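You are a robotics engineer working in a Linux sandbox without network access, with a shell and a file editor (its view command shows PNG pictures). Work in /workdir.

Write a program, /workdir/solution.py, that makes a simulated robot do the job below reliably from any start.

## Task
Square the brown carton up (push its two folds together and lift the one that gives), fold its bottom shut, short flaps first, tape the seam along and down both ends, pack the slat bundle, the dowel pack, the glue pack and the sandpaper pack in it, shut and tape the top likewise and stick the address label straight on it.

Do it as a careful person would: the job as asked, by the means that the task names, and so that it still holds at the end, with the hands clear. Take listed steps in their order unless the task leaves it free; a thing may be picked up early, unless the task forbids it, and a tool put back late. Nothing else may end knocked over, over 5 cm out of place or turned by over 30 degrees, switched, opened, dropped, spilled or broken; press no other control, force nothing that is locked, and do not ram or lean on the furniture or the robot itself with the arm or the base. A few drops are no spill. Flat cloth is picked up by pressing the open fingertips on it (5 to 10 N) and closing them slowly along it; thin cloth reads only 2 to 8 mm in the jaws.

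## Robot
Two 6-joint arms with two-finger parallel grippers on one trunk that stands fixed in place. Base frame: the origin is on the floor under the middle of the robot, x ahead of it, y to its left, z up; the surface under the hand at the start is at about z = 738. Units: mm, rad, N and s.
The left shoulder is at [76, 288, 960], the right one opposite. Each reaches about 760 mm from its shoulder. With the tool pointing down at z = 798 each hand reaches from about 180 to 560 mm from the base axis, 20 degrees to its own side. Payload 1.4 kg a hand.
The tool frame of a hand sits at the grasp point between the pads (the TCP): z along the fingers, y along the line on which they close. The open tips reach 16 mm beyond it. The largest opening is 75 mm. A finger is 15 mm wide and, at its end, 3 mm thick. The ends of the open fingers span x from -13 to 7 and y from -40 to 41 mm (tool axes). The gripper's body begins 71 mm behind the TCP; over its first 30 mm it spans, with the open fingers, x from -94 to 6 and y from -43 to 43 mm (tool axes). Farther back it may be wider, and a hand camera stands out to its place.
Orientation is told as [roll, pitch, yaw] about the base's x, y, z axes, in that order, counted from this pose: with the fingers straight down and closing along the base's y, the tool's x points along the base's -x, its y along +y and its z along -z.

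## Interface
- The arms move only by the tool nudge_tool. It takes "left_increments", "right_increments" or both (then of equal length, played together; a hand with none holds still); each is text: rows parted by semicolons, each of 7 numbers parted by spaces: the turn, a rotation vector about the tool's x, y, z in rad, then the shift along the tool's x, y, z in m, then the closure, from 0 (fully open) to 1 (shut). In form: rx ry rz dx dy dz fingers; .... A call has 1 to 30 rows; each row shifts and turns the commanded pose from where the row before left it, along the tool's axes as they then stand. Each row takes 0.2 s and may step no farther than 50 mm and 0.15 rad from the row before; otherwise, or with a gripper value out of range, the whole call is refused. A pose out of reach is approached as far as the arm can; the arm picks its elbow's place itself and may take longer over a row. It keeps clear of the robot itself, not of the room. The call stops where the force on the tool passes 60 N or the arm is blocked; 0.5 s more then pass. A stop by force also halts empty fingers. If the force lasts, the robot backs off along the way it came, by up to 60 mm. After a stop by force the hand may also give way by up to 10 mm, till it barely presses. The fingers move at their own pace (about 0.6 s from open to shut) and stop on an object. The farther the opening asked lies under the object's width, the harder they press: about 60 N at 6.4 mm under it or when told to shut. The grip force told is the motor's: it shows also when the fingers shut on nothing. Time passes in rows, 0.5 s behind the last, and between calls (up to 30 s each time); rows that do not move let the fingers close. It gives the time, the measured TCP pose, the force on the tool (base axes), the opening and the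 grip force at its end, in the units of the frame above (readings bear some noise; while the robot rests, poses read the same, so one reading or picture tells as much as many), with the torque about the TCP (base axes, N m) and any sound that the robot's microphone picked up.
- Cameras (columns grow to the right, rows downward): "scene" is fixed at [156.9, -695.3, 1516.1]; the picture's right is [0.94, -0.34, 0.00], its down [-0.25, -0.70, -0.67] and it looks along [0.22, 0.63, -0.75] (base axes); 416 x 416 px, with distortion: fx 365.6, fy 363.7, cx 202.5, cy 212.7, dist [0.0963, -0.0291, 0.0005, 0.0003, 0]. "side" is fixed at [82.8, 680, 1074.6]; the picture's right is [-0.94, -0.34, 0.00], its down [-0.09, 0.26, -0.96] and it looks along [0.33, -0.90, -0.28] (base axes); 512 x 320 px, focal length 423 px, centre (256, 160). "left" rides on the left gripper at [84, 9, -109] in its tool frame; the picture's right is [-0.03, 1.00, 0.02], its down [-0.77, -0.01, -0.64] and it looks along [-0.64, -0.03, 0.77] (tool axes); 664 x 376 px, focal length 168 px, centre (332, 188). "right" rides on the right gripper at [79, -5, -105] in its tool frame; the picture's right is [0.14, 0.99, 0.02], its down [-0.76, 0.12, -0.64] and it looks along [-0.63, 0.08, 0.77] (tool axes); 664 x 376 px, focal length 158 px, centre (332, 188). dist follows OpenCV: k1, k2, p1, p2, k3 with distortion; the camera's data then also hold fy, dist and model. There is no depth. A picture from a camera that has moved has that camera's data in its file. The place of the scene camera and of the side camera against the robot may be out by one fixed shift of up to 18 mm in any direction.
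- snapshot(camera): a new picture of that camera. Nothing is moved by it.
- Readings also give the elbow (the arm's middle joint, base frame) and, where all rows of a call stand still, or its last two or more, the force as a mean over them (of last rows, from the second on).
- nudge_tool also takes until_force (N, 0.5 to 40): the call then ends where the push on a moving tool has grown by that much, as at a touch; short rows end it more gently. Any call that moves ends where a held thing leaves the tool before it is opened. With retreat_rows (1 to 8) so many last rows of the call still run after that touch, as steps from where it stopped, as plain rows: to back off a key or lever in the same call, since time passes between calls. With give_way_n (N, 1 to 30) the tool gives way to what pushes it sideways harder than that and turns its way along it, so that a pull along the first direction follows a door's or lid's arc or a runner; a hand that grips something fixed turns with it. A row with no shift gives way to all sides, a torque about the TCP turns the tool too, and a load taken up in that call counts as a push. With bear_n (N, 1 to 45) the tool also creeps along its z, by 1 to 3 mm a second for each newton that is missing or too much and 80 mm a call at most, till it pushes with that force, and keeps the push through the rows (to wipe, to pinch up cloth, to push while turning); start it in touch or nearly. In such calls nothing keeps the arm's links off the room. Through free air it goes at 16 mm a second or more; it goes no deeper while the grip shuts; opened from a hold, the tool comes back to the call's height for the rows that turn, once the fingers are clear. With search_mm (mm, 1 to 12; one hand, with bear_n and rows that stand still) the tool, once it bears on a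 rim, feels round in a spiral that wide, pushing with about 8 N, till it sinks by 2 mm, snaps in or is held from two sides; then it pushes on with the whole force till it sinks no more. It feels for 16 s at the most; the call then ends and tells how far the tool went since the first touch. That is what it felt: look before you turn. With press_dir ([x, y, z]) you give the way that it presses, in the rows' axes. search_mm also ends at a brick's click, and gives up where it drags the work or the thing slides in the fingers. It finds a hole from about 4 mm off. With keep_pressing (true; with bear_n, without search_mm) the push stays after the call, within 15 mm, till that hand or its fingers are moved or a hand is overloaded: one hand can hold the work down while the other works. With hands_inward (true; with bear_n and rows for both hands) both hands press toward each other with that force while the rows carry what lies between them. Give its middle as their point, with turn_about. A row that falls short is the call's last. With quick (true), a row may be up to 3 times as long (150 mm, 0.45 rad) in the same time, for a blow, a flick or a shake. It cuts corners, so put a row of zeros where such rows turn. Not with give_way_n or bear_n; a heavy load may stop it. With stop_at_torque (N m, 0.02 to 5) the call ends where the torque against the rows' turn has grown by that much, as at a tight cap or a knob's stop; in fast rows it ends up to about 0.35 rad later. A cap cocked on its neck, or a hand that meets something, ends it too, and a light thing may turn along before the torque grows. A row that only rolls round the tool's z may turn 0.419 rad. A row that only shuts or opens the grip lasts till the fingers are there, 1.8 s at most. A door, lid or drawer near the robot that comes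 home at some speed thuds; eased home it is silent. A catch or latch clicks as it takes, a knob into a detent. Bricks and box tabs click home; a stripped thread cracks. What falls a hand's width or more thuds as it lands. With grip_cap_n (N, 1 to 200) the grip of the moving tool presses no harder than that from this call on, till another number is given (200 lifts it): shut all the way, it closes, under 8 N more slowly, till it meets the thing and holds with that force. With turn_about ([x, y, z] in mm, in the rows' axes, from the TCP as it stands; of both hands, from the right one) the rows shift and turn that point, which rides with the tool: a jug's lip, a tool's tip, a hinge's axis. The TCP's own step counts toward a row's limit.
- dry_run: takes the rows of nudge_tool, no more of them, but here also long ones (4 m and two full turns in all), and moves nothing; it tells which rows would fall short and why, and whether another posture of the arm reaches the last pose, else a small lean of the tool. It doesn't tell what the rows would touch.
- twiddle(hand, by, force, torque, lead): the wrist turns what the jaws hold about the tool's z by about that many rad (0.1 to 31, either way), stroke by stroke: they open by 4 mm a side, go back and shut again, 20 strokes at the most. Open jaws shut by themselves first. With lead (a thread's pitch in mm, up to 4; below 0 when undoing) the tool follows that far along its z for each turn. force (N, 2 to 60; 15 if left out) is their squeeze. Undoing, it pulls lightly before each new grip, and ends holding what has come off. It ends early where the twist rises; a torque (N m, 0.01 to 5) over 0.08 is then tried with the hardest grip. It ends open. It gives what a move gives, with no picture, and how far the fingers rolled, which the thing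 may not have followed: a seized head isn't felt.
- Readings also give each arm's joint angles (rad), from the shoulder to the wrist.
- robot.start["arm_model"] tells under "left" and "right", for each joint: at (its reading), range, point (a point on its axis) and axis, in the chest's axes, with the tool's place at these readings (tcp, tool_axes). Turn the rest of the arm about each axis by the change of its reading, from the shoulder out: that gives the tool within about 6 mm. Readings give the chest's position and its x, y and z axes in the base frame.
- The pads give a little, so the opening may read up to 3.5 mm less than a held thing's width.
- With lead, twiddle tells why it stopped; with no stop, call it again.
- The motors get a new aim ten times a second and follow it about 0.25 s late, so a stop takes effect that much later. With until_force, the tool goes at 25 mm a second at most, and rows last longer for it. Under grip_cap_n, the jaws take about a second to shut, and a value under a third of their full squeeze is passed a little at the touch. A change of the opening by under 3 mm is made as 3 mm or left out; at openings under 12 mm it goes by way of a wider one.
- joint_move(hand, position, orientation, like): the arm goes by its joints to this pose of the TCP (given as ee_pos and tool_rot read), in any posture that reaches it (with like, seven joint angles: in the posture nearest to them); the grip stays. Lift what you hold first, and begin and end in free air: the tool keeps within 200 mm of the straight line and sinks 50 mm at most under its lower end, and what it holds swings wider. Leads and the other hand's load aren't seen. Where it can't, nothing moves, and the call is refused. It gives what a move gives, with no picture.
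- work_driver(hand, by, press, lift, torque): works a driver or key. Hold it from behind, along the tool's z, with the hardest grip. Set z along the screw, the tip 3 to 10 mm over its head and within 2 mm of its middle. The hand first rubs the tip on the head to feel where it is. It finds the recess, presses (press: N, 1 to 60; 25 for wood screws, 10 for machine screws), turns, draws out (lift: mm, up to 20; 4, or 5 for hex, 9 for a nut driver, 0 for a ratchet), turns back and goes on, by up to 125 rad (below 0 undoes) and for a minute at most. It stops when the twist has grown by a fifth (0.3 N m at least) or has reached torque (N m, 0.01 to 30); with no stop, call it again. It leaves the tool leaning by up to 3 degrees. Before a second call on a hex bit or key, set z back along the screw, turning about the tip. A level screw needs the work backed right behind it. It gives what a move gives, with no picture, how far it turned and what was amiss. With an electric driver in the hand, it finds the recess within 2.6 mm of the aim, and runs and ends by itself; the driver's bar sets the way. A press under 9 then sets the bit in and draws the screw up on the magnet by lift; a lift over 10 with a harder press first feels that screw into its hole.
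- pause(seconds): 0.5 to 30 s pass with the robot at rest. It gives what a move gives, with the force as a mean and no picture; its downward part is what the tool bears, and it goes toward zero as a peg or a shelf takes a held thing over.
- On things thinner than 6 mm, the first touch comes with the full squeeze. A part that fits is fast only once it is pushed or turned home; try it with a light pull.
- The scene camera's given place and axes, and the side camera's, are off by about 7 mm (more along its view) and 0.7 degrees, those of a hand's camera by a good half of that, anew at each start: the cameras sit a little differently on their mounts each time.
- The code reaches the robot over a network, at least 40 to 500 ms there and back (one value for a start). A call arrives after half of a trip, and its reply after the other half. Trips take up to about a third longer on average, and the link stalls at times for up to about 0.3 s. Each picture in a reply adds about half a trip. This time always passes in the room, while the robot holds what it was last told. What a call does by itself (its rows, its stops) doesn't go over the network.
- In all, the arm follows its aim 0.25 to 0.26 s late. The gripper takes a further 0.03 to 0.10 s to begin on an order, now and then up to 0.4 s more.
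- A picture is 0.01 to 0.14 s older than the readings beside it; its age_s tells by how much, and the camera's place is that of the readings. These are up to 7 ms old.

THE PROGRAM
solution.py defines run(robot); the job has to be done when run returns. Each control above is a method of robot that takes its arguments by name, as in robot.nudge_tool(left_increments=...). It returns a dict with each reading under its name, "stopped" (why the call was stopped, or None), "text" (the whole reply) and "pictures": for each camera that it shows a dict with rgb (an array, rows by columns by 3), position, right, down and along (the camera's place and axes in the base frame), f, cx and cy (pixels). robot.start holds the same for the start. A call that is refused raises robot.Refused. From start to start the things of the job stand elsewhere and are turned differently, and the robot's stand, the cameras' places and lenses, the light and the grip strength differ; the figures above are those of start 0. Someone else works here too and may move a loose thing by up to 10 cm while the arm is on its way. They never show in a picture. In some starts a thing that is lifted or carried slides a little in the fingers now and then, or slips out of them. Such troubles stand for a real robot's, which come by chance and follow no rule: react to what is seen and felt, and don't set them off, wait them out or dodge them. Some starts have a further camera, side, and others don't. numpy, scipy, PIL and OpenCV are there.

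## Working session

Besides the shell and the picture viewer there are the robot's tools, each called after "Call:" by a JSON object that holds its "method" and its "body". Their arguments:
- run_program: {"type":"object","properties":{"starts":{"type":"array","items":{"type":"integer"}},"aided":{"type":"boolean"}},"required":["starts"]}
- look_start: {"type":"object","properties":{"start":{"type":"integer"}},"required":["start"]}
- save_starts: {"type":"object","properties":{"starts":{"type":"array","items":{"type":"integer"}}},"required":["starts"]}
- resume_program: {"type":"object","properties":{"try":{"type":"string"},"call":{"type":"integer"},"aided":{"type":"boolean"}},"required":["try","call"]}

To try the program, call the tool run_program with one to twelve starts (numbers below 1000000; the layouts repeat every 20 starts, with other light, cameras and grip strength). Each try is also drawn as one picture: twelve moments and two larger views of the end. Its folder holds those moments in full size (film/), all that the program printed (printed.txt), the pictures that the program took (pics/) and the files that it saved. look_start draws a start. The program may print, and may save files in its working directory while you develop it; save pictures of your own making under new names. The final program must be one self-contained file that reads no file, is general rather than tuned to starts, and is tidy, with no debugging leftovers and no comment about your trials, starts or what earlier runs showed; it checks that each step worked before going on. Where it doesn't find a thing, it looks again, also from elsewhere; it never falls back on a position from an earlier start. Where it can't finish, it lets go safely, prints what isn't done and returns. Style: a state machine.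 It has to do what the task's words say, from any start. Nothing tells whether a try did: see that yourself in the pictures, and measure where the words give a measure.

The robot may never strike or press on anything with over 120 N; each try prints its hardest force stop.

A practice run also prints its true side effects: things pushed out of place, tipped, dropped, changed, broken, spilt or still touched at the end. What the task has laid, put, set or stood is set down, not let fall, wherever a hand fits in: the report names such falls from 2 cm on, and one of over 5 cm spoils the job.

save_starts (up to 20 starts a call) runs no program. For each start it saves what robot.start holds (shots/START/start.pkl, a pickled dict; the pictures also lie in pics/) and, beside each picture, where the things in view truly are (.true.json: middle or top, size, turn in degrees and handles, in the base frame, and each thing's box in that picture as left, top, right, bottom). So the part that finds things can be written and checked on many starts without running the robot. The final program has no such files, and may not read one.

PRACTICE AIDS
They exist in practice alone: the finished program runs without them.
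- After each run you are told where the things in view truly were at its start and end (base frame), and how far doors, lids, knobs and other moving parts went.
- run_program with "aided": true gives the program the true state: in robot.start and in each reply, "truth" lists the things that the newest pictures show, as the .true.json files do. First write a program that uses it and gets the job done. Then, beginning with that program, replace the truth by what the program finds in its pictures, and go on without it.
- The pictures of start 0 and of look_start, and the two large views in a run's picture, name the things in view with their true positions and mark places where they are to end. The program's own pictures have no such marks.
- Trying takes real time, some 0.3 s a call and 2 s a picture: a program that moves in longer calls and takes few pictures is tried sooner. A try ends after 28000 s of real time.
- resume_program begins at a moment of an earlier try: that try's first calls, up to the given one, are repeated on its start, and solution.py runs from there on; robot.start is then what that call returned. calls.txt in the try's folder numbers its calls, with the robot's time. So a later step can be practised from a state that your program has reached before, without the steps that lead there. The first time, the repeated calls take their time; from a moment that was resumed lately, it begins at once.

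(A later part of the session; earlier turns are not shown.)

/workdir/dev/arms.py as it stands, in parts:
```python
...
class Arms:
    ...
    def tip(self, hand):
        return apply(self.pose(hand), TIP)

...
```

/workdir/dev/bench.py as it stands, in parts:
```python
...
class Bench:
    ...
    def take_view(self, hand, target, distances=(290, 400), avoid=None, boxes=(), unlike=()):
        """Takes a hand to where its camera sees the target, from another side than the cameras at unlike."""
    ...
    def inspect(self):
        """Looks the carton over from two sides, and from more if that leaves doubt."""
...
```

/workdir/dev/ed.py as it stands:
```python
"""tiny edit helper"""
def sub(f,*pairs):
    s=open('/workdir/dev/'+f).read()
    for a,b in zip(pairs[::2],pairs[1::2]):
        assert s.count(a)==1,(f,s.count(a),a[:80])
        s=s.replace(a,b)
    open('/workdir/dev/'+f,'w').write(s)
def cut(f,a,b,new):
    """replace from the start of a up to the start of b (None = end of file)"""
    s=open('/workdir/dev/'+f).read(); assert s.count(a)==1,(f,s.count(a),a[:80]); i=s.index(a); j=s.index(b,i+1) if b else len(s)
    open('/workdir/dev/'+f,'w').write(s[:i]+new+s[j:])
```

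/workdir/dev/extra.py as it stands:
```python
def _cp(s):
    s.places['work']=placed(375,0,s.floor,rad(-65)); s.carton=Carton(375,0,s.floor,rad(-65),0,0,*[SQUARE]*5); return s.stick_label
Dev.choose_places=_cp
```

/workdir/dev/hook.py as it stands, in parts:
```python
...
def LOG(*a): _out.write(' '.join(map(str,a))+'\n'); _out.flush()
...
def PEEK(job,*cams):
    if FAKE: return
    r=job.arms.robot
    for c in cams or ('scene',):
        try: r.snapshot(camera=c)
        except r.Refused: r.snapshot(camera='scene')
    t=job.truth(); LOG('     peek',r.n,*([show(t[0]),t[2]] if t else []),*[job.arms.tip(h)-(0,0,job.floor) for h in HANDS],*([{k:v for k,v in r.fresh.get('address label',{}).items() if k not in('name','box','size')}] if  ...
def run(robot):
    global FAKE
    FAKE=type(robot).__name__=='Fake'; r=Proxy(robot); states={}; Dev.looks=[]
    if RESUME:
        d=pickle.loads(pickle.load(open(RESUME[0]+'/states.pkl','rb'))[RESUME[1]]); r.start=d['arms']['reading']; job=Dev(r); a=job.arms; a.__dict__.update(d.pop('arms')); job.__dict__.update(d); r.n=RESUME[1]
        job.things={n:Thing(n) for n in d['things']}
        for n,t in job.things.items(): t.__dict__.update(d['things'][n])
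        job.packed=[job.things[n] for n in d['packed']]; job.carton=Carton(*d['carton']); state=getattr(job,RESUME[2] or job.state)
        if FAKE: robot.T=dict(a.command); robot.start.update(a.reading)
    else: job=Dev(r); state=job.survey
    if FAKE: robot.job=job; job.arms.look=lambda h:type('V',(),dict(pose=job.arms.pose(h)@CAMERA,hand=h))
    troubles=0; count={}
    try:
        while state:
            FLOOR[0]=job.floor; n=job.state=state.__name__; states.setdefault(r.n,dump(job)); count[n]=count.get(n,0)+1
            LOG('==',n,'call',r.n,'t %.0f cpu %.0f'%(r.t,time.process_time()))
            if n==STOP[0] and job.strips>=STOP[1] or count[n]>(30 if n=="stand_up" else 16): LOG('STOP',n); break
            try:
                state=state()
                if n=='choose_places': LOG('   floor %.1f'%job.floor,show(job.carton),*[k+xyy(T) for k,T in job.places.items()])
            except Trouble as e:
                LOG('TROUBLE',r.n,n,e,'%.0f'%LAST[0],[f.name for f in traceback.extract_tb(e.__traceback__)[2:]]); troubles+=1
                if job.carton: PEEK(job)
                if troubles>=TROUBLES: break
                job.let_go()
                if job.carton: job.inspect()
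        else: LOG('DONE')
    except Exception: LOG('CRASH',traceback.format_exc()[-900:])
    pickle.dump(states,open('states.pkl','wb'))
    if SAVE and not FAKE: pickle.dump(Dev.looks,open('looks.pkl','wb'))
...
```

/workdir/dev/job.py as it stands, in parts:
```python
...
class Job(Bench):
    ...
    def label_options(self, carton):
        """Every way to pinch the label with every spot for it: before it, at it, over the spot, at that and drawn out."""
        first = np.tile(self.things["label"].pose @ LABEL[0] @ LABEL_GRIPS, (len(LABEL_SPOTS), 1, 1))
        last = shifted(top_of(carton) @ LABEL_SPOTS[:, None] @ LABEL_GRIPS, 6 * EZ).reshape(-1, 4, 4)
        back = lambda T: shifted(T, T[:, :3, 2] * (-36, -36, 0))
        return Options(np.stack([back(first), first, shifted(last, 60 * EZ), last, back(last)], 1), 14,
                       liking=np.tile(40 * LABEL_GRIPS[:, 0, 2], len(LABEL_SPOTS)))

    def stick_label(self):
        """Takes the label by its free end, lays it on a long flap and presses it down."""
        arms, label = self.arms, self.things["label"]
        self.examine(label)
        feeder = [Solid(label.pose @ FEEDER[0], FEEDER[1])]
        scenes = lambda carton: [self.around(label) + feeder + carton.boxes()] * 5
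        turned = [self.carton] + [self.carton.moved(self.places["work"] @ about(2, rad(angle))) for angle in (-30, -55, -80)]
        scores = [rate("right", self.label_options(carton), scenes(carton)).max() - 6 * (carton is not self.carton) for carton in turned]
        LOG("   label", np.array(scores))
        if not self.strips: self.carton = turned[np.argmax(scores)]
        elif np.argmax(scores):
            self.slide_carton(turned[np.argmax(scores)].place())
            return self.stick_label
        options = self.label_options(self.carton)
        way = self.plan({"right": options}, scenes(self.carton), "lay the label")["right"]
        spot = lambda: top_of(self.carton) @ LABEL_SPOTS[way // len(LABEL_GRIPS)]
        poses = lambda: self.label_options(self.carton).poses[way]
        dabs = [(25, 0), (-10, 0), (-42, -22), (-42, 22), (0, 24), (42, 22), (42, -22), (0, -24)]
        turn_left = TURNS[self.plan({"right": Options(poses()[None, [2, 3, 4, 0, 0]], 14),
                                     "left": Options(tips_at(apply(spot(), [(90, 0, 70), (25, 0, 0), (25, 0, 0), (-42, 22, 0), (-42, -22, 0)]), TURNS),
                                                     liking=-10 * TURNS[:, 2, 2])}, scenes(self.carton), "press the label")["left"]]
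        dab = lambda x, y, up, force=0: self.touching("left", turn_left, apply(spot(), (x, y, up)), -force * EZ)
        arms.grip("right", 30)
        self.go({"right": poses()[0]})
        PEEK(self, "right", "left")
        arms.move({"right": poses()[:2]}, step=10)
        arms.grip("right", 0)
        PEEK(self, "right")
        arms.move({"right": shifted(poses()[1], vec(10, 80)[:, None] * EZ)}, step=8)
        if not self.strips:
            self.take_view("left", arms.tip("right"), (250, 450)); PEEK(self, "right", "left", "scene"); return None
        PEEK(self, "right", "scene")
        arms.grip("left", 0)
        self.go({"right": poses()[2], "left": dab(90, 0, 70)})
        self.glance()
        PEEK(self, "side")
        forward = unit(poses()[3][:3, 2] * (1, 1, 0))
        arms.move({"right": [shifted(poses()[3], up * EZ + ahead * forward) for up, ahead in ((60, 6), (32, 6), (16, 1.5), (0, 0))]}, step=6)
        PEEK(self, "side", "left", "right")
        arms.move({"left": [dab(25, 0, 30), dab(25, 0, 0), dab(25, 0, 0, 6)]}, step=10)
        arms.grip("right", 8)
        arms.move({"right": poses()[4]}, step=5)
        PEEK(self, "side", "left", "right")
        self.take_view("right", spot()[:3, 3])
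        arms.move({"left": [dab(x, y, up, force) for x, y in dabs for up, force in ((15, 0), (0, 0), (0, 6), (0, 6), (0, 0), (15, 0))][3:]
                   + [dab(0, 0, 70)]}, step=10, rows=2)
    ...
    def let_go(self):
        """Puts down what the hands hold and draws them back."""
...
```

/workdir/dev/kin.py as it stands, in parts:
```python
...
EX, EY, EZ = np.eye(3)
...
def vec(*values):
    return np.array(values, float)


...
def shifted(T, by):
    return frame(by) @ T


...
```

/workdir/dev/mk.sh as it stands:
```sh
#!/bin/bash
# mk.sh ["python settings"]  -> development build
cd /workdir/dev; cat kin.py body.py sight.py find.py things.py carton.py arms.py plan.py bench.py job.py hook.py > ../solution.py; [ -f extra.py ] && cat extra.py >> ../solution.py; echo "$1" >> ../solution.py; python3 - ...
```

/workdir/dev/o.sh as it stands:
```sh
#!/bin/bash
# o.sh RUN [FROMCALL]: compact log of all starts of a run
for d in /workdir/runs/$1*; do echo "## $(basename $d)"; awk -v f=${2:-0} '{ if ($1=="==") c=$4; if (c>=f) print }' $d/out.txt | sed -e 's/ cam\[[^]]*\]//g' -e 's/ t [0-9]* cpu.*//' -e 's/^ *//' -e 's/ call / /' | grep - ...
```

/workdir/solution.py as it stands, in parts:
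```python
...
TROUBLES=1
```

Call:
{"method": "run_program", "body": {"starts": [6,10], "aided": true}}

```text
start 6: the program ran to its end; ended at 96 s after 49 calls; force stops 0; side effects: address is still touched; picture: runs/058_start6/film.png
truly, at the start (base frame, mm): brown carton middle [379.0, 44.0, 732.0], turned -64.0 degrees; slat bundle middle [357.0, 212.0, 742.0], turned 23.0 degrees; brown carton inside top [339.0, 24.0, 819.0], turned -64.0 degrees; dowel pack middle [404.0, 449.0, 747.0], turned 153.0 degrees; glue pack middle [506.0, 299.0, 748.0], turned -84.0 degrees; sandpaper pack middle [604.0, 135.0, 743.0], turned 83.0 degrees; address label middle [661.0, -267.0, 805.0], turned -80.0 degrees; brown carton front bottom flap middle [295.0, 3.0, 732.0], turned to 0.0 degrees (shut 90.0, open 0.0); brown carton left bottom flap middle [283.0, 36.0, 739.0], turned to 0.0 degrees (shut 90.0, open 0.0); brown carton back bottom flap middle [368.0, -150.0, 742.0], turned to 0.0 degrees (shut 90.0, open 0.0); brown carton left wall middle [364.0, 75.0, 739.0], turned to 2.0 degrees (shut 90.0, open 0.0); brown carton left top flap middle [445.0, 114.0, 739.0], turned to 0.0 degrees (shut 90.0, open 0.0); brown carton back wall middle [453.0, -110.0, 742.0], turned to 178.0 degrees (shut 90.0, open 0.0); brown carton front top flap middle [464.0, 84.0, 732.0], turned to 0.0 degrees (shut 90.0, open 0.0); brown carton back top flap middle [537.0, -69.0, 742.0], turned to 0.0 degrees (shut 90.0, open 0.0); red tape gun middle [412.0, -320.0, 759.0], turned 8.0 degrees
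truly, at the end (base frame, mm): brown carton middle [379.0, 44.0, 732.0], turned -64.0 degrees; slat bundle middle [357.0, 212.0, 742.0], turned 23.0 degrees; brown carton inside top [339.0, 24.0, 819.0], turned -64.0 degrees; dowel pack middle [404.0, 449.0, 747.0], turned 153.0 degrees; glue pack middle [506.0, 299.0, 748.0], turned -84.0 degrees; sandpaper pack middle [604.0, 135.0, 743.0], turned 83.0 degrees; address label middle [652.0, -268.0, 860.0], turned -80.0 degrees; label feeder middle [687.0, -262.0, 768.0], turned -80.0 degrees; red tape gun middle [412.0, -320.0, 759.0], turned 8.0 degrees; brown carton back top flap middle [537.0, -69.0, 742.0], turned to 0.0 degrees (shut 90.0, open 0.0); brown carton back wall middle [453.0, -110.0, 742.0], turned to 178.0 degrees (shut 90.0, open 0.0); brown carton back bottom flap middle [368.0, -150.0, 742.0], turned to 0.0 degrees (shut 90.0, open 0.0); brown carton front top flap middle [464.0, 84.0, 732.0], turned to 0.0 degrees (shut 90.0, open 0.0); brown carton left top flap middle [445.0, 114.0, 739.0], turned to 0.0 degrees (shut 90.0, open 0.0); brown carton left wall middle [364.0, 75.0, 739.0], turned to 2.0 degrees (shut 90.0, open 0.0); carton leaflet middle [772.0, 183.0, 863.0], turned -77.0 degrees
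truly, parts that move: brown carton front bottom flap turns from 90 (shut) to 0 (open) degrees: 0 at the start, 0 to 0 on the way, 0 at the end; brown carton left bottom flap turns from 90 (shut) to 0 (open) degrees: 0 at the start, 0 to 0 on the way, 0 at the end; brown carton back bottom flap turns from 90 (shut) to 0 (open) degrees: 0 at the start, 0 to 0 on the way, 0 at the end; brown carton left wall turns from 90 (shut) to 0 (open) degrees: 2 at the start, 2 to 2 on the way, 2 at the end; brown carton left top flap turns from 90 (shut) to 0 (open) degrees: 0 at the start, 0 to 0 on the way, 0 at the end; brown carton back wall turns from 90 (shut) to 0 (open) degrees: 178 at the start, 178 to 178 on the way, 178 at the end; brown carton front top flap turns from 90 (shut) to 0 (open) degrees: 0 at the start, 0 to 0 on the way, 0 at the end; brown carton back top flap turns from 90 (shut) to 0 (open) degrees: 0 at the start, 0 to 0 on the way, 0 at the end

start 10: the program ran to its end; ended at 102 s after 48 calls; force stops 0; side effects: address is still touched; picture: runs/058_start10/film.png
truly, at the start (base frame, mm): brown carton middle [406.0, -7.0, 736.0], turned -103.0 degrees; slat bundle middle [471.0, 188.0, 746.0], turned -24.0 degrees; brown carton inside top [362.0, 2.0, 822.0], turned -103.0 degrees; dowel pack middle [700.0, 215.0, 750.0], turned -110.0 degrees; glue pack middle [446.0, 395.0, 752.0], turned -4.0 degrees; sandpaper pack middle [502.0, 303.0, 746.0], turned -26.0 degrees; address label middle [609.0, -264.0, 809.0], turned -83.0 degrees; red tape gun middle [394.0, -423.0, 763.0], turned 23.0 degrees; brown carton left bottom flap middle [326.0, 47.0, 743.0], turned to 0.0 degrees (shut 90.0, open 0.0);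 brown carton left wall middle [413.0, 27.0, 743.0], turned to 2.0 degrees (shut 90.0, open 0.0); brown carton front bottom flap middle [314.0, 13.0, 736.0], turned to 0.0 degrees (shut 90.0, open 0.0); brown carton right top flap middle [448.0, -227.0, 739.0], turned to -0.0 degrees (shut 90.0, open 0.0); brown carton right wall middle [360.0, -208.0, 739.0], turned to 2.0 degrees (shut 90.0, open 0.0); brown carton back top flap middle [460.0, -194.0, 746.0], turned to 0.0 degrees (shut 90.0, open 0.0); brown carton back wall middle [368.0, -173.0, 746.0], turned to 178.0 degrees (shut 90.0, open 0.0); brown carton right bottom flap middle [273.0, -188.0, 739.0], turned to -0.0 degrees (shut 90.0, open 0.0)
truly, at the end (base frame, mm): brown carton middle [406.0, -7.0, 736.0], turned -103.0 degrees; slat bundle middle [471.0, 188.0, 746.0], turned -24.0 degrees; brown carton inside top [362.0, 2.0, 822.0], turned -103.0 degrees; dowel pack middle [700.0, 215.0, 750.0], turned -110.0 degrees; glue pack middle [446.0, 395.0, 752.0], turned -4.0 degrees; sandpaper pack middle [502.0, 303.0, 746.0], turned -26.0 degrees; address label middle [598.0, -264.0, 859.0], turned -83.0 degrees; label feeder middle [635.0, -261.0, 771.0], turned -83.0 degrees; brown carton back top flap middle [460.0, -194.0, 746.0], turned to 0.0 degrees (shut 90.0, open 0.0); red tape gun middle [394.0, -423.0, 763.0], turned 23.0 degrees; brown carton back wall middle [368.0, -173.0, 746.0], turned to 178.0 degrees (shut 90.0, open 0.0); brown carton front top flap middle [497.0, -28.0, 736.0], turned to 0.0 degrees (shut 90.0, open 0.0); brown carton left top flap middle [501.0, 7.0, 743.0], turned to 0.0 degrees (shut 90.0, open 0.0); brown carton left wall middle [413.0, 27.0, 743.0],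 turned to 2.0 degrees (shut 90.0, open 0.0); brown carton back bottom flap middle [276.0, -152.0, 746.0], turned to 0.0 degrees (shut 90.0, open 0.0); brown carton left bottom flap middle [326.0, 47.0, 743.0], turned to 0.0 degrees (shut 90.0, open 0.0)
truly, parts that move: brown carton left bottom flap turns from 90 (shut) to 0 (open) degrees: 0 at the start, 0 to 0 on the way, 0 at the end; brown carton left wall turns from 90 (shut) to 0 (open) degrees: 2 at the start, 2 to 2 on the way, 2 at the end; brown carton front bottom flap turns from 90 (shut) to 0 (open) degrees: 0 at the start, 0 to 0 on the way, 0 at the end; brown carton right top flap turns from 90 (shut) to 0 (open) degrees: -0 at the start, -0 to -0 on the way, -0 at the end; brown carton right wall turns from 90 (shut) to 0 (open) degrees: 2 at the start, 2 to 2 on the way, 2 at the end; brown carton back top flap turns from 90 (shut) to 0 (open) degrees: 0 at the start, 0 to 0 on the way, 0 at the end; brown carton back wall turns from 90 (shut) to 0 (open) degrees: 178 at the start, 178 to 178 on the way, 178 at the end; brown carton right bottom flap turns from 90 (shut) to 0 (open) degrees: -0 at the start, -0 to -0 on the way, -0 at the end
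```

```bash
cd /workdir/dev; ./o.sh 058; grep -h peek ../runs/058*/out.txt | sed 's/.*{/{/'; ls ../runs/058_start6/pics/*.png | tail -9
```

```text
## 058_start10
== survey 0
found tape 2/0.34 labe 3/0.54 dowe 8/0.38 sand 2/0.37 slat 201/0.25 glue 187/0.18 floor err -1.7
== _cp 32
== stick_label 32
label [56 50 50 49]
36 plan lay the label 56 r az6 tilt65
36 plan press the label 19 l az-72 tilt10 r az115 tilt65
peek 40 C(387 -91 y77 p90 s-88|0 0 90 0) other [0, 0, 0] [189 240 143] [537 -279 77] {'centre': [609.0, -264.0, 809.0], 'yaw': -83.0, 'tilt': 0, 'foot_top_z': [808.0, 810
peek 43 C(387 -91 y77 p90 s-88|0 0 90 0) other [0, 0, 0] [189 240 143] [571 -274 84] {'centre': [611.0, -264.0, 817.0], 'yaw': -83.0, 'tilt': 0, 'foot_top_z': [809.0, 824
peek 48 C(387 -91 y77 p90 s-88|0 0 90 0) other [0, 0] [502 -21 295] [565 -273 150] {'centre': [598.0, -264.0, 859.0], 'yaw': -83.0, 'tilt': 39, 'foot_top_z': [826.0, 892.
DONE
## 058_start6
== survey 0
found tape 2/0.29 labe 1/0.50 dowe 2/0.45 sand 4/0.41 slat 1/0.41 glue 2/0.36 floor err 4.1
== _cp 32
== stick_label 32
label [56 50 50 49]
36 plan lay the label 56 r az9 tilt65
36 plan press the label 19 l az-72 tilt10 r az115 tilt65
peek 41 C(416 -34 y116 p90 s-88|0 0 90 90) other [0, 0, 0] [202 252 150] [590 -280 79] {'centre': [661.0, -267.0, 805.0], 'yaw': -80.0, 'tilt': 0, 'foot_top_z': [805.0, 8
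peek 44 C(416 -34 y116 p90 s-88|0 0 90 90) other [0, 0, 0] [202 252 150] [620 -279 79] {'centre': [663.0, -266.0, 813.0], 'yaw': -80.0, 'tilt': 0, 'foot_top_z': [805.0, 8
peek 49 C(416 -34 y115 p90 s-88|0 0 90 0) other [0] [555 -26 293] [618 -279 150] {'centre': [652.0, -268.0, 860.0], 'yaw': -80.0, 'tilt': 38, 'foot_top_z': [827.0, 893.0]
DONE
{'centre': [609.0, -264.0, 809.0], 'yaw': -83.0, 'tilt': 0, 'foot_top_z': [808.0, 810.0]}
{'centre': [611.0, -264.0, 817.0], 'yaw': -83.0, 'tilt': 0, 'foot_top_z': [809.0, 824.0]}
{'centre': [598.0, -264.0, 859.0], 'yaw': -83.0, 'tilt': 39, 'foot_top_z': [826.0, 892.0]}
{'centre': [661.0, -267.0, 805.0], 'yaw': -80.0, 'tilt': 0, 'foot_top_z': [805.0, 806.0]}
{'centre': [663.0, -266.0, 813.0], 'yaw': -80.0, 'tilt': 0, 'foot_top_z': [805.0, 821.0]}
{'centre': [652.0, -268.0, 860.0], 'yaw': -80.0, 'tilt': 38, 'foot_top_z': [827.0, 893.0]}
../runs/058_start6/pics/038_right.png
../runs/058_start6/pics/041_right.png
../runs/058_start6/pics/043_right.png
../runs/058_start6/pics/049_right.png
../runs/058_start6/pics/050_left.png
../runs/058_start6/pics/054_right.png
../runs/058_start6/pics/058_right.png
../runs/058_start6/pics/059_left.png
../runs/058_start6/pics/060_scene.png
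```

```bash
cd /workdir/runs; python3 - <<'EOF'
import cv2,numpy as np
f=lambda p:cv2.imread(p)[40:300,182:482]
d='058_start6/pics/'
cv2.imwrite('../pics/z.png',np.hstack([f(d+n) for n in('049_right.png','054_right.png','058_right.png')]+[cv2.imread(d+'059_left.png')[0:260,150:520]]))
EOF
tail -7 058_start6/moves.txt; rm ../dev/extra.py
```

```text
37 r [659 -330 124] e[-1 1 2] F[-1 -0 -0] w30
38 r [622 -249 163] e[35 34 90] F[2 -0 -1] w30
39 r [590 -280 79] e[3 3 6] F[-0 -0 0] w30
42 r [618 -279 76] e[-1 -1 3] F[-2 1 0] w30
43 r [620 -279 79] e[1 -1 6] F[2 0 -0] w0
45 r [618 -279 150] e[-1 -1 -3] F[-0 -0 -1] w0
46 l [555 -26 293] e[-3 1 -1] F[-0 1 -0] w0
```

View /workdir/pics/z.png

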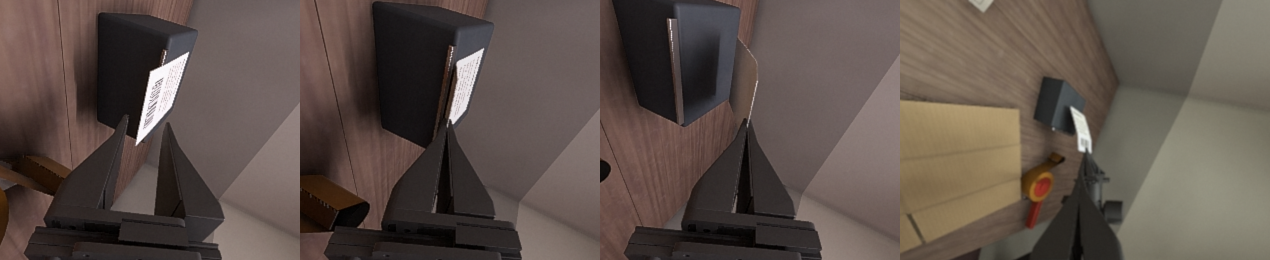

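```bash
cd /workdir/dev; cat > /tmp/e.py <<'EOF'
import sys; sys.path.insert(0,'/workdir/dev')
from ed import *
sub('job.py','((60, 6), (32, 6), (16, 1.5), (0, 0))','((80, 21), (54, 21), (36, 10), (18, 3), (0, 0))','shifted(last, 60 * EZ)','shifted(last, 85 * EZ)',
'''        if not self.strips:
            self.take_view("left", arms.tip("right"), (250, 450)); PEEK(self, "right", "left", "scene"); return None
''','','''        if not self.strips: self.carton = turned[np.argmax(scores)]
        elif np.argmax(scores):''','''        if np.argmax(scores):''','vec(10, 80)[:, None] * EZ)}, step=8)','vec(10, 110)[:, None] * EZ)}, step=8)')
sub('hook.py','troubles=0; count={}','troubles={}; count={}','troubles+=1\n','troubles[n]=troubles.get(n,0)+(.4 if "has moved" in str(e) else 1)\n','if troubles>=TROUBLES','if troubles[n]>=TROUBLES',
'''                job.let_go()
                if job.carton: job.inspect()''','''                try:
                    job.let_go()
                    if job.carton: job.inspect()
                except Trouble as e: LOG('TROUBLE2',r.n,e,[f.name for f in traceback.extract_tb(e.__traceback__)[1:]])''')
EOF
python3 /tmp/e.py; ./mk.sh "TROUBLES=2"; timeout 570 python3 fake.py 6 8
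```

```text
8 == stick_label call 579 t 0 cpu 27 lim 0 DONE
6 == stick_label call 595 t 0 cpu 29 lim 0 DONE
```

Call:
{"method": "run_program", "body": {"starts": [26,28,31], "aided": true}}

```text
start 26: the program ran to its end; ended at 736 s after 334 calls; force stops 0; side effects: none; picture: runs/059_start26/film.png
truly, at the start (base frame, mm): brown carton middle [379.0, 43.0, 732.0], turned -64.0 degrees; slat bundle middle [357.0, 212.0, 742.0], turned 23.0 degrees; brown carton inside top [339.0, 24.0, 819.0], turned -64.0 degrees; dowel pack middle [404.0, 448.0, 747.0], turned 153.0 degrees; glue pack middle [506.0, 299.0, 748.0], turned -84.0 degrees; sandpaper pack middle [604.0, 134.0, 743.0], turned 83.0 degrees; address label middle [661.0, -267.0, 805.0], turned -80.0 degrees; brown carton front bottom flap middle [295.0, 3.0, 732.0], turned to 0.0 degrees (shut 90.0, open 0.0); brown carton left bottom flap middle [283.0, 36.0, 739.0], turned to 0.0 degrees (shut 90.0, open 0.0); brown carton back bottom flap middle [368.0, -150.0, 742.0], turned to 0.0 degrees (shut 90.0, open 0.0); brown carton left wall middle [364.0, 75.0, 739.0], turned to 2.0 degrees (shut 90.0, open 0.0); brown carton back wall middle [453.0, -110.0, 742.0], turned to 178.0 degrees (shut 90.0, open 0.0); brown carton left top flap middle [445.0, 114.0, 739.0], turned to 0.0 degrees (shut 90.0, open 0.0); brown carton front top flap middle [464.0, 84.0, 732.0], turned to 0.0 degrees (shut 90.0, open 0.0); brown carton back top flap middle [537.0, -69.0, 742.0], turned to 0.0 degrees (shut 90.0, open 0.0); red tape gun middle [412.0, -320.0, 759.0], turned 8.0 degrees
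truly, at the end (base frame, mm): brown carton middle [353.0, 246.0, 732.0], turned -81.0 degrees; slat bundle middle [325.0, 525.0, 742.0], turned 30.0 degrees; brown carton inside top [309.0, 239.0, 819.0], turned -81.0 degrees; dowel pack middle [450.0, 476.0, 747.0], turned 120.0 degrees; glue pack middle [549.0, 347.0, 748.0], turned -90.0 degrees; sandpaper pack middle [567.0, 183.0, 743.0], turned 91.0 degrees; address label middle [661.0, -267.0, 805.0], turned -80.0 degrees; brown carton back wall middle [376.0, 96.0, 812.0], turned to 153.5 degrees (shut 90.0, open 0.0); brown carton left wall middle [346.0, 290.0, 774.0], turned to 26.5 degrees (shut 90.0, open 0.0); brown carton back bottom flap middle [284.0, 82.0, 812.0], turned to 0.0 degrees (shut 90.0, open 0.0); brown carton back top flap middle [469.0, 110.0, 812.0], turned to 0.0 degrees (shut 90.0, open 0.0); brown carton left bottom flap middle [257.0, 277.0, 774.0], turned to 0.1 degrees (shut 90.0, open 0.0); brown carton front bottom flap middle [260.0, 232.0, 732.0], turned to 0.0 degrees (shut 90.0, open 0.0); brown carton left top flap middle [435.0, 304.0, 773.0], turned to 0.8 degrees (shut 90.0, open 0.0); brown carton front top flap middle [446.0, 261.0, 732.0], turned to 0.0 degrees (shut 90.0, open 0.0); brown carton right bottom flap middle [294.0, 38.0, 770.0], turned to 0.0 degrees (shut 90.0, open 0.0)
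truly, parts that move: brown carton front bottom flap turns from 90 (shut) to 0 (open) degrees: 0 at the start, 0 to 0.1 on the way, 0 at the end; brown carton left bottom flap turns from 90 (shut) to 0 (open) degrees: 0 at the start, 0 to 0.1 on the way, 0.1 at the end; brown carton back bottom flap turns from 90 (shut) to 0 (open) degrees: 0 at the start, 0 to 0 on the way, 0 at the end; brown carton left wall turns from 90 (shut) to 0 (open) degrees: 2 at the start, 2 to 111.6 on the way, 26.5 at the end; brown carton back wall turns from 90 (shut) to 0 (open) degrees: 178 at the start, 68.4 to 178 on the way, 153.5 at the end; brown carton left top flap turns from 90 (shut) to 0 (open) degrees: 0 at the start, 0 to 0.8 on the way, 0.8 at the end; brown carton front top flap turns from 90 (shut) to 0 (open) degrees: 0 at the start, 0 to 0 on the way, 0 at the end; brown carton back top flap turns from 90 (shut) to 0 (open) degrees: 0 at the start, 0 to 0 on the way, 0 at the end

start 28: the program ran to its end; ended at 1925 s after 877 calls; force stops 0; side effects: none; picture: runs/059_start28/film.png
truly, at the start (base frame, mm): brown carton middle [393.0, -45.0, 750.0], turned -98.0 degrees; slat bundle middle [360.0, 284.0, 760.0], turned -147.0 degrees; brown carton inside top [349.0, -39.0, 836.0], turned -98.0 degrees; dowel pack middle [520.0, 319.0, 764.0], turned -152.0 degrees; glue pack middle [586.0, 112.0, 765.0], turned -1.0 degrees; sandpaper pack middle [647.0, -147.0, 760.0], turned 96.0 degrees; address label middle [556.0, -415.0, 823.0], turned -98.0 degrees; brown carton back wall middle [371.0, -213.0, 760.0], turned to 178.0 degrees (shut 90.0, open 0.0); brown carton back bottom flap middle [278.0, -201.0, 760.0], turned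 to 0.0 degrees (shut 90.0, open 0.0); brown carton back top flap middle [464.0, -226.0, 760.0], turned to 0.0 degrees (shut 90.0, open 0.0); brown carton left bottom flap middle [309.0, 2.0, 757.0], turned to 0.0 degrees (shut 90.0, open 0.0); brown carton front bottom flap middle [300.0, -33.0, 750.0], turned to 0.0 degrees (shut 90.0, open 0.0); brown carton left wall middle [398.0, -10.0, 757.0], turned to 2.0 degrees (shut 90.0, open 0.0); brown carton front top flap middle [486.0, -57.0, 750.0], turned to 0.0 degrees (shut 90.0, open 0.0); brown carton left top flap middle [487.0, -22.0, 757.0], turned to 0.0 degrees (shut 90.0, open 0.0); red tape gun middle [358.0, -492.0, 777.0], turned -2.0 degrees
truly, at the end (base frame, mm): brown carton middle [459.0, 40.0, 803.0], turned -64.0 degrees; address label middle [425.0, -18.0, 855.0], turned 13.0 degrees; brown carton left top flap middle [345.0, 71.0, 849.0], turned to 89.9 degrees (shut 90.0, open 0.0); brown carton right top flap middle [415.0, -70.0, 849.0], turned to 89.9 degrees (shut 90.0, open 0.0); brown carton right wall middle [435.0, -108.0, 802.0], turned to 89.9 degrees (shut 90.0, open 0.0); brown carton front top flap middle [419.0, 20.0, 853.0], turned to 90.1 degrees (shut 90.0, open 0.0); brown carton back top flap middle [341.0, -19.0, 852.0], turned to 90.1 degrees (shut 90.0, open 0.0); brown carton left wall middle [327.0, 110.0, 802.0], turned to 89.9 degrees (shut 90.0, open 0.0); brown carton back wall middle [303.0, -38.0, 800.0], turned to 90.1 degrees (shut 90.0, open 0.0); red tape gun middle [351.0, -493.0, 777.0], turned 5.0 degrees; label feeder middle [582.0, -418.0, 785.0], turned -98.0 degrees; carton leaflet middle [819.0, -137.0, 881.0], turned -98.0 degrees
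truly, parts that move: brown carton back wall turns from 90 (shut) to 0 (open) degrees: 178 at the start, 45 to 178 on the way, 90.1 at the end; brown carton back bottom flap turns from 90 (shut) to 0 (open) degrees: 0 at the start, -21.9 to 89 on the way, 89 at the end; brown carton back top flap turns from 90 (shut) to 0 (open) degrees: 0 at the start, -19.5 to 90.3 on the way, 90.1 at the end; brown carton left bottom flap turns from 90 (shut) to 0 (open) degrees: 0 at the start, -0.4 to 150.9 on the way, 89.7 at the end; brown carton front bottom flap turns from 90 (shut) to 0 (open) degrees: 0 at the start, -4.5 to 90.3 on the way, 89.6 at the end; brown carton left wall turns from 90 (shut) to 0 (open) degrees: 2 at the start, 2 to 135 on the way, 89.9 at the end; brown carton front top flap turns from 90 (shut) to 0 (open) degrees: 0 at the start, -2.6 to 90.3 on the way, 90.1 at the end; brown carton left top flap turns from 90 (shut) to 0 (open) degrees: 0 at the start, -0.7 to 118.9 on the way, 89.9 at the end

start 31: the program ran to its end; ended at 949 s after 493 calls; force stops 0; side effects: none; picture: runs/059_start31/film.png
truly, at the start (base frame, mm): brown carton middle [355.0, -125.0, 747.0], turned -74.0 degrees; slat bundle middle [339.0, 62.0, 757.0], turned 10.0 degrees; brown carton inside top [312.0, -137.0, 834.0], turned -74.0 degrees; dowel pack middle [491.0, 251.0, 761.0], turned 164.0 degrees; glue pack middle [354.0, 172.0, 762.0], turned -174.0 degrees; sandpaper pack middle [606.0, 200.0, 757.0], turned 120.0 degrees; address label middle [635.0, -484.0, 821.0], turned -101.0 degrees; brown carton left bottom flap middle [258.0, -116.0, 754.0], turned to 0.0 degrees (shut 90.0, open 0.0); brown carton left wall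 middle [345.0, -91.0, 754.0], turned to 2.0 degrees (shut 90.0, open 0.0); brown carton front bottom flap middle [264.0, -150.0, 747.0], turned to 0.0 degrees (shut 90.0, open 0.0); brown carton left top flap middle [431.0, -66.0, 754.0], turned to 0.0 degrees (shut 90.0, open 0.0); brown carton front top flap middle [445.0, -99.0, 747.0], turned to 0.0 degrees (shut 90.0, open 0.0); brown carton back bottom flap middle [311.0, -314.0, 757.0], turned to 0.0 degrees (shut 90.0, open 0.0); brown carton back wall middle [401.0, -288.0, 757.0], turned to 178.0 degrees (shut 90.0, open 0.0); brown carton back top flap middle [491.0, -262.0, 757.0], turned to 0.0 degrees (shut 90.0, open 0.0); brown carton right top flap middle [497.0, -297.0, 750.0], turned to -0.0 degrees (shut 90.0, open 0.0)
truly, at the end (base frame, mm): brown carton middle [400.0, -17.0, 882.0], turned -39.0 degrees; slat bundle middle [327.0, 375.0, 757.0], turned 0.0 degrees; brown carton inside top [455.0, 50.0, 927.0], turned -39.0 degrees; dowel pack middle [525.0, 277.0, 761.0], turned -154.0 degrees; glue pack middle [499.0, 377.0, 762.0], turned 120.0 degrees; sandpaper pack middle [576.0, 399.0, 757.0], turned 120.0 degrees; address label middle [635.0, -484.0, 821.0], turned -101.0 degrees; brown carton front bottom flap middle [421.0, 9.0, 960.0], turned to 51.7 degrees (shut 90.0, open 0.0); brown carton right bottom flap middle [517.0, 0.0, 927.0], turned to 92.6 degrees (shut 90.0, open 0.0); brown carton left bottom flap middle [395.0, 99.0, 924.0], turned to 96.3 degrees (shut 90.0, open 0.0); brown carton right wall middle [550.0, -28.0, 882.0], turned to 89.1 degrees (shut 90.0, open 0.0); brown carton back bottom flap middle [495.0, 95.0, 966.0], turned to 38.8 degrees (shut 90.0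, open 0.0); brown carton left wall middle [362.0, 127.0, 882.0], turned to 89.1 degrees (shut 90.0, open 0.0); brown carton front top flap middle [400.0, -16.0, 788.0], turned to 1.1 degrees (shut 90.0, open 0.0); brown carton right top flap middle [550.0, -28.0, 792.0], turned to 0.1 degrees (shut 90.0, open 0.0); brown carton back wall middle [512.0, 116.0, 882.0], turned to 90.9 degrees (shut 90.0, open 0.0)
truly, parts that move: brown carton left bottom flap turns from 90 (shut) to 0 (open) degrees: 0 at the start, -0.7 to 161.3 on the way, 96.3 at the end; brown carton left wall turns from 90 (shut) to 0 (open) degrees: 2 at the start, 2 to 135 on the way, 89.1 at the end; brown carton front bottom flap turns from 90 (shut) to 0 (open) degrees: 0 at the start, -1.2 to 90.4 on the way, 51.7 at the end; brown carton left top flap turns from 90 (shut) to 0 (open) degrees: 0 at the start, 0 to 0.8 on the way, 0.6 at the end; brown carton front top flap turns from 90 (shut) to 0 (open) degrees: 0 at the start, 0 to 2.5 on the way, 1.1 at the end; brown carton back bottom flap turns from 90 (shut) to 0 (open) degrees: 0 at the start, -20.4 to 80.2 on the way, 38.8 at the end; brown carton back wall turns from 90 (shut) to 0 (open) degrees: 178 at the start, 45 to 178 on the way, 90.9 at the end; brown carton back top flap turns from 90 (shut) to 0 (open) degrees: 0 at the start, -1.2 to 1.4 on the way, 0.2 at the end
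```

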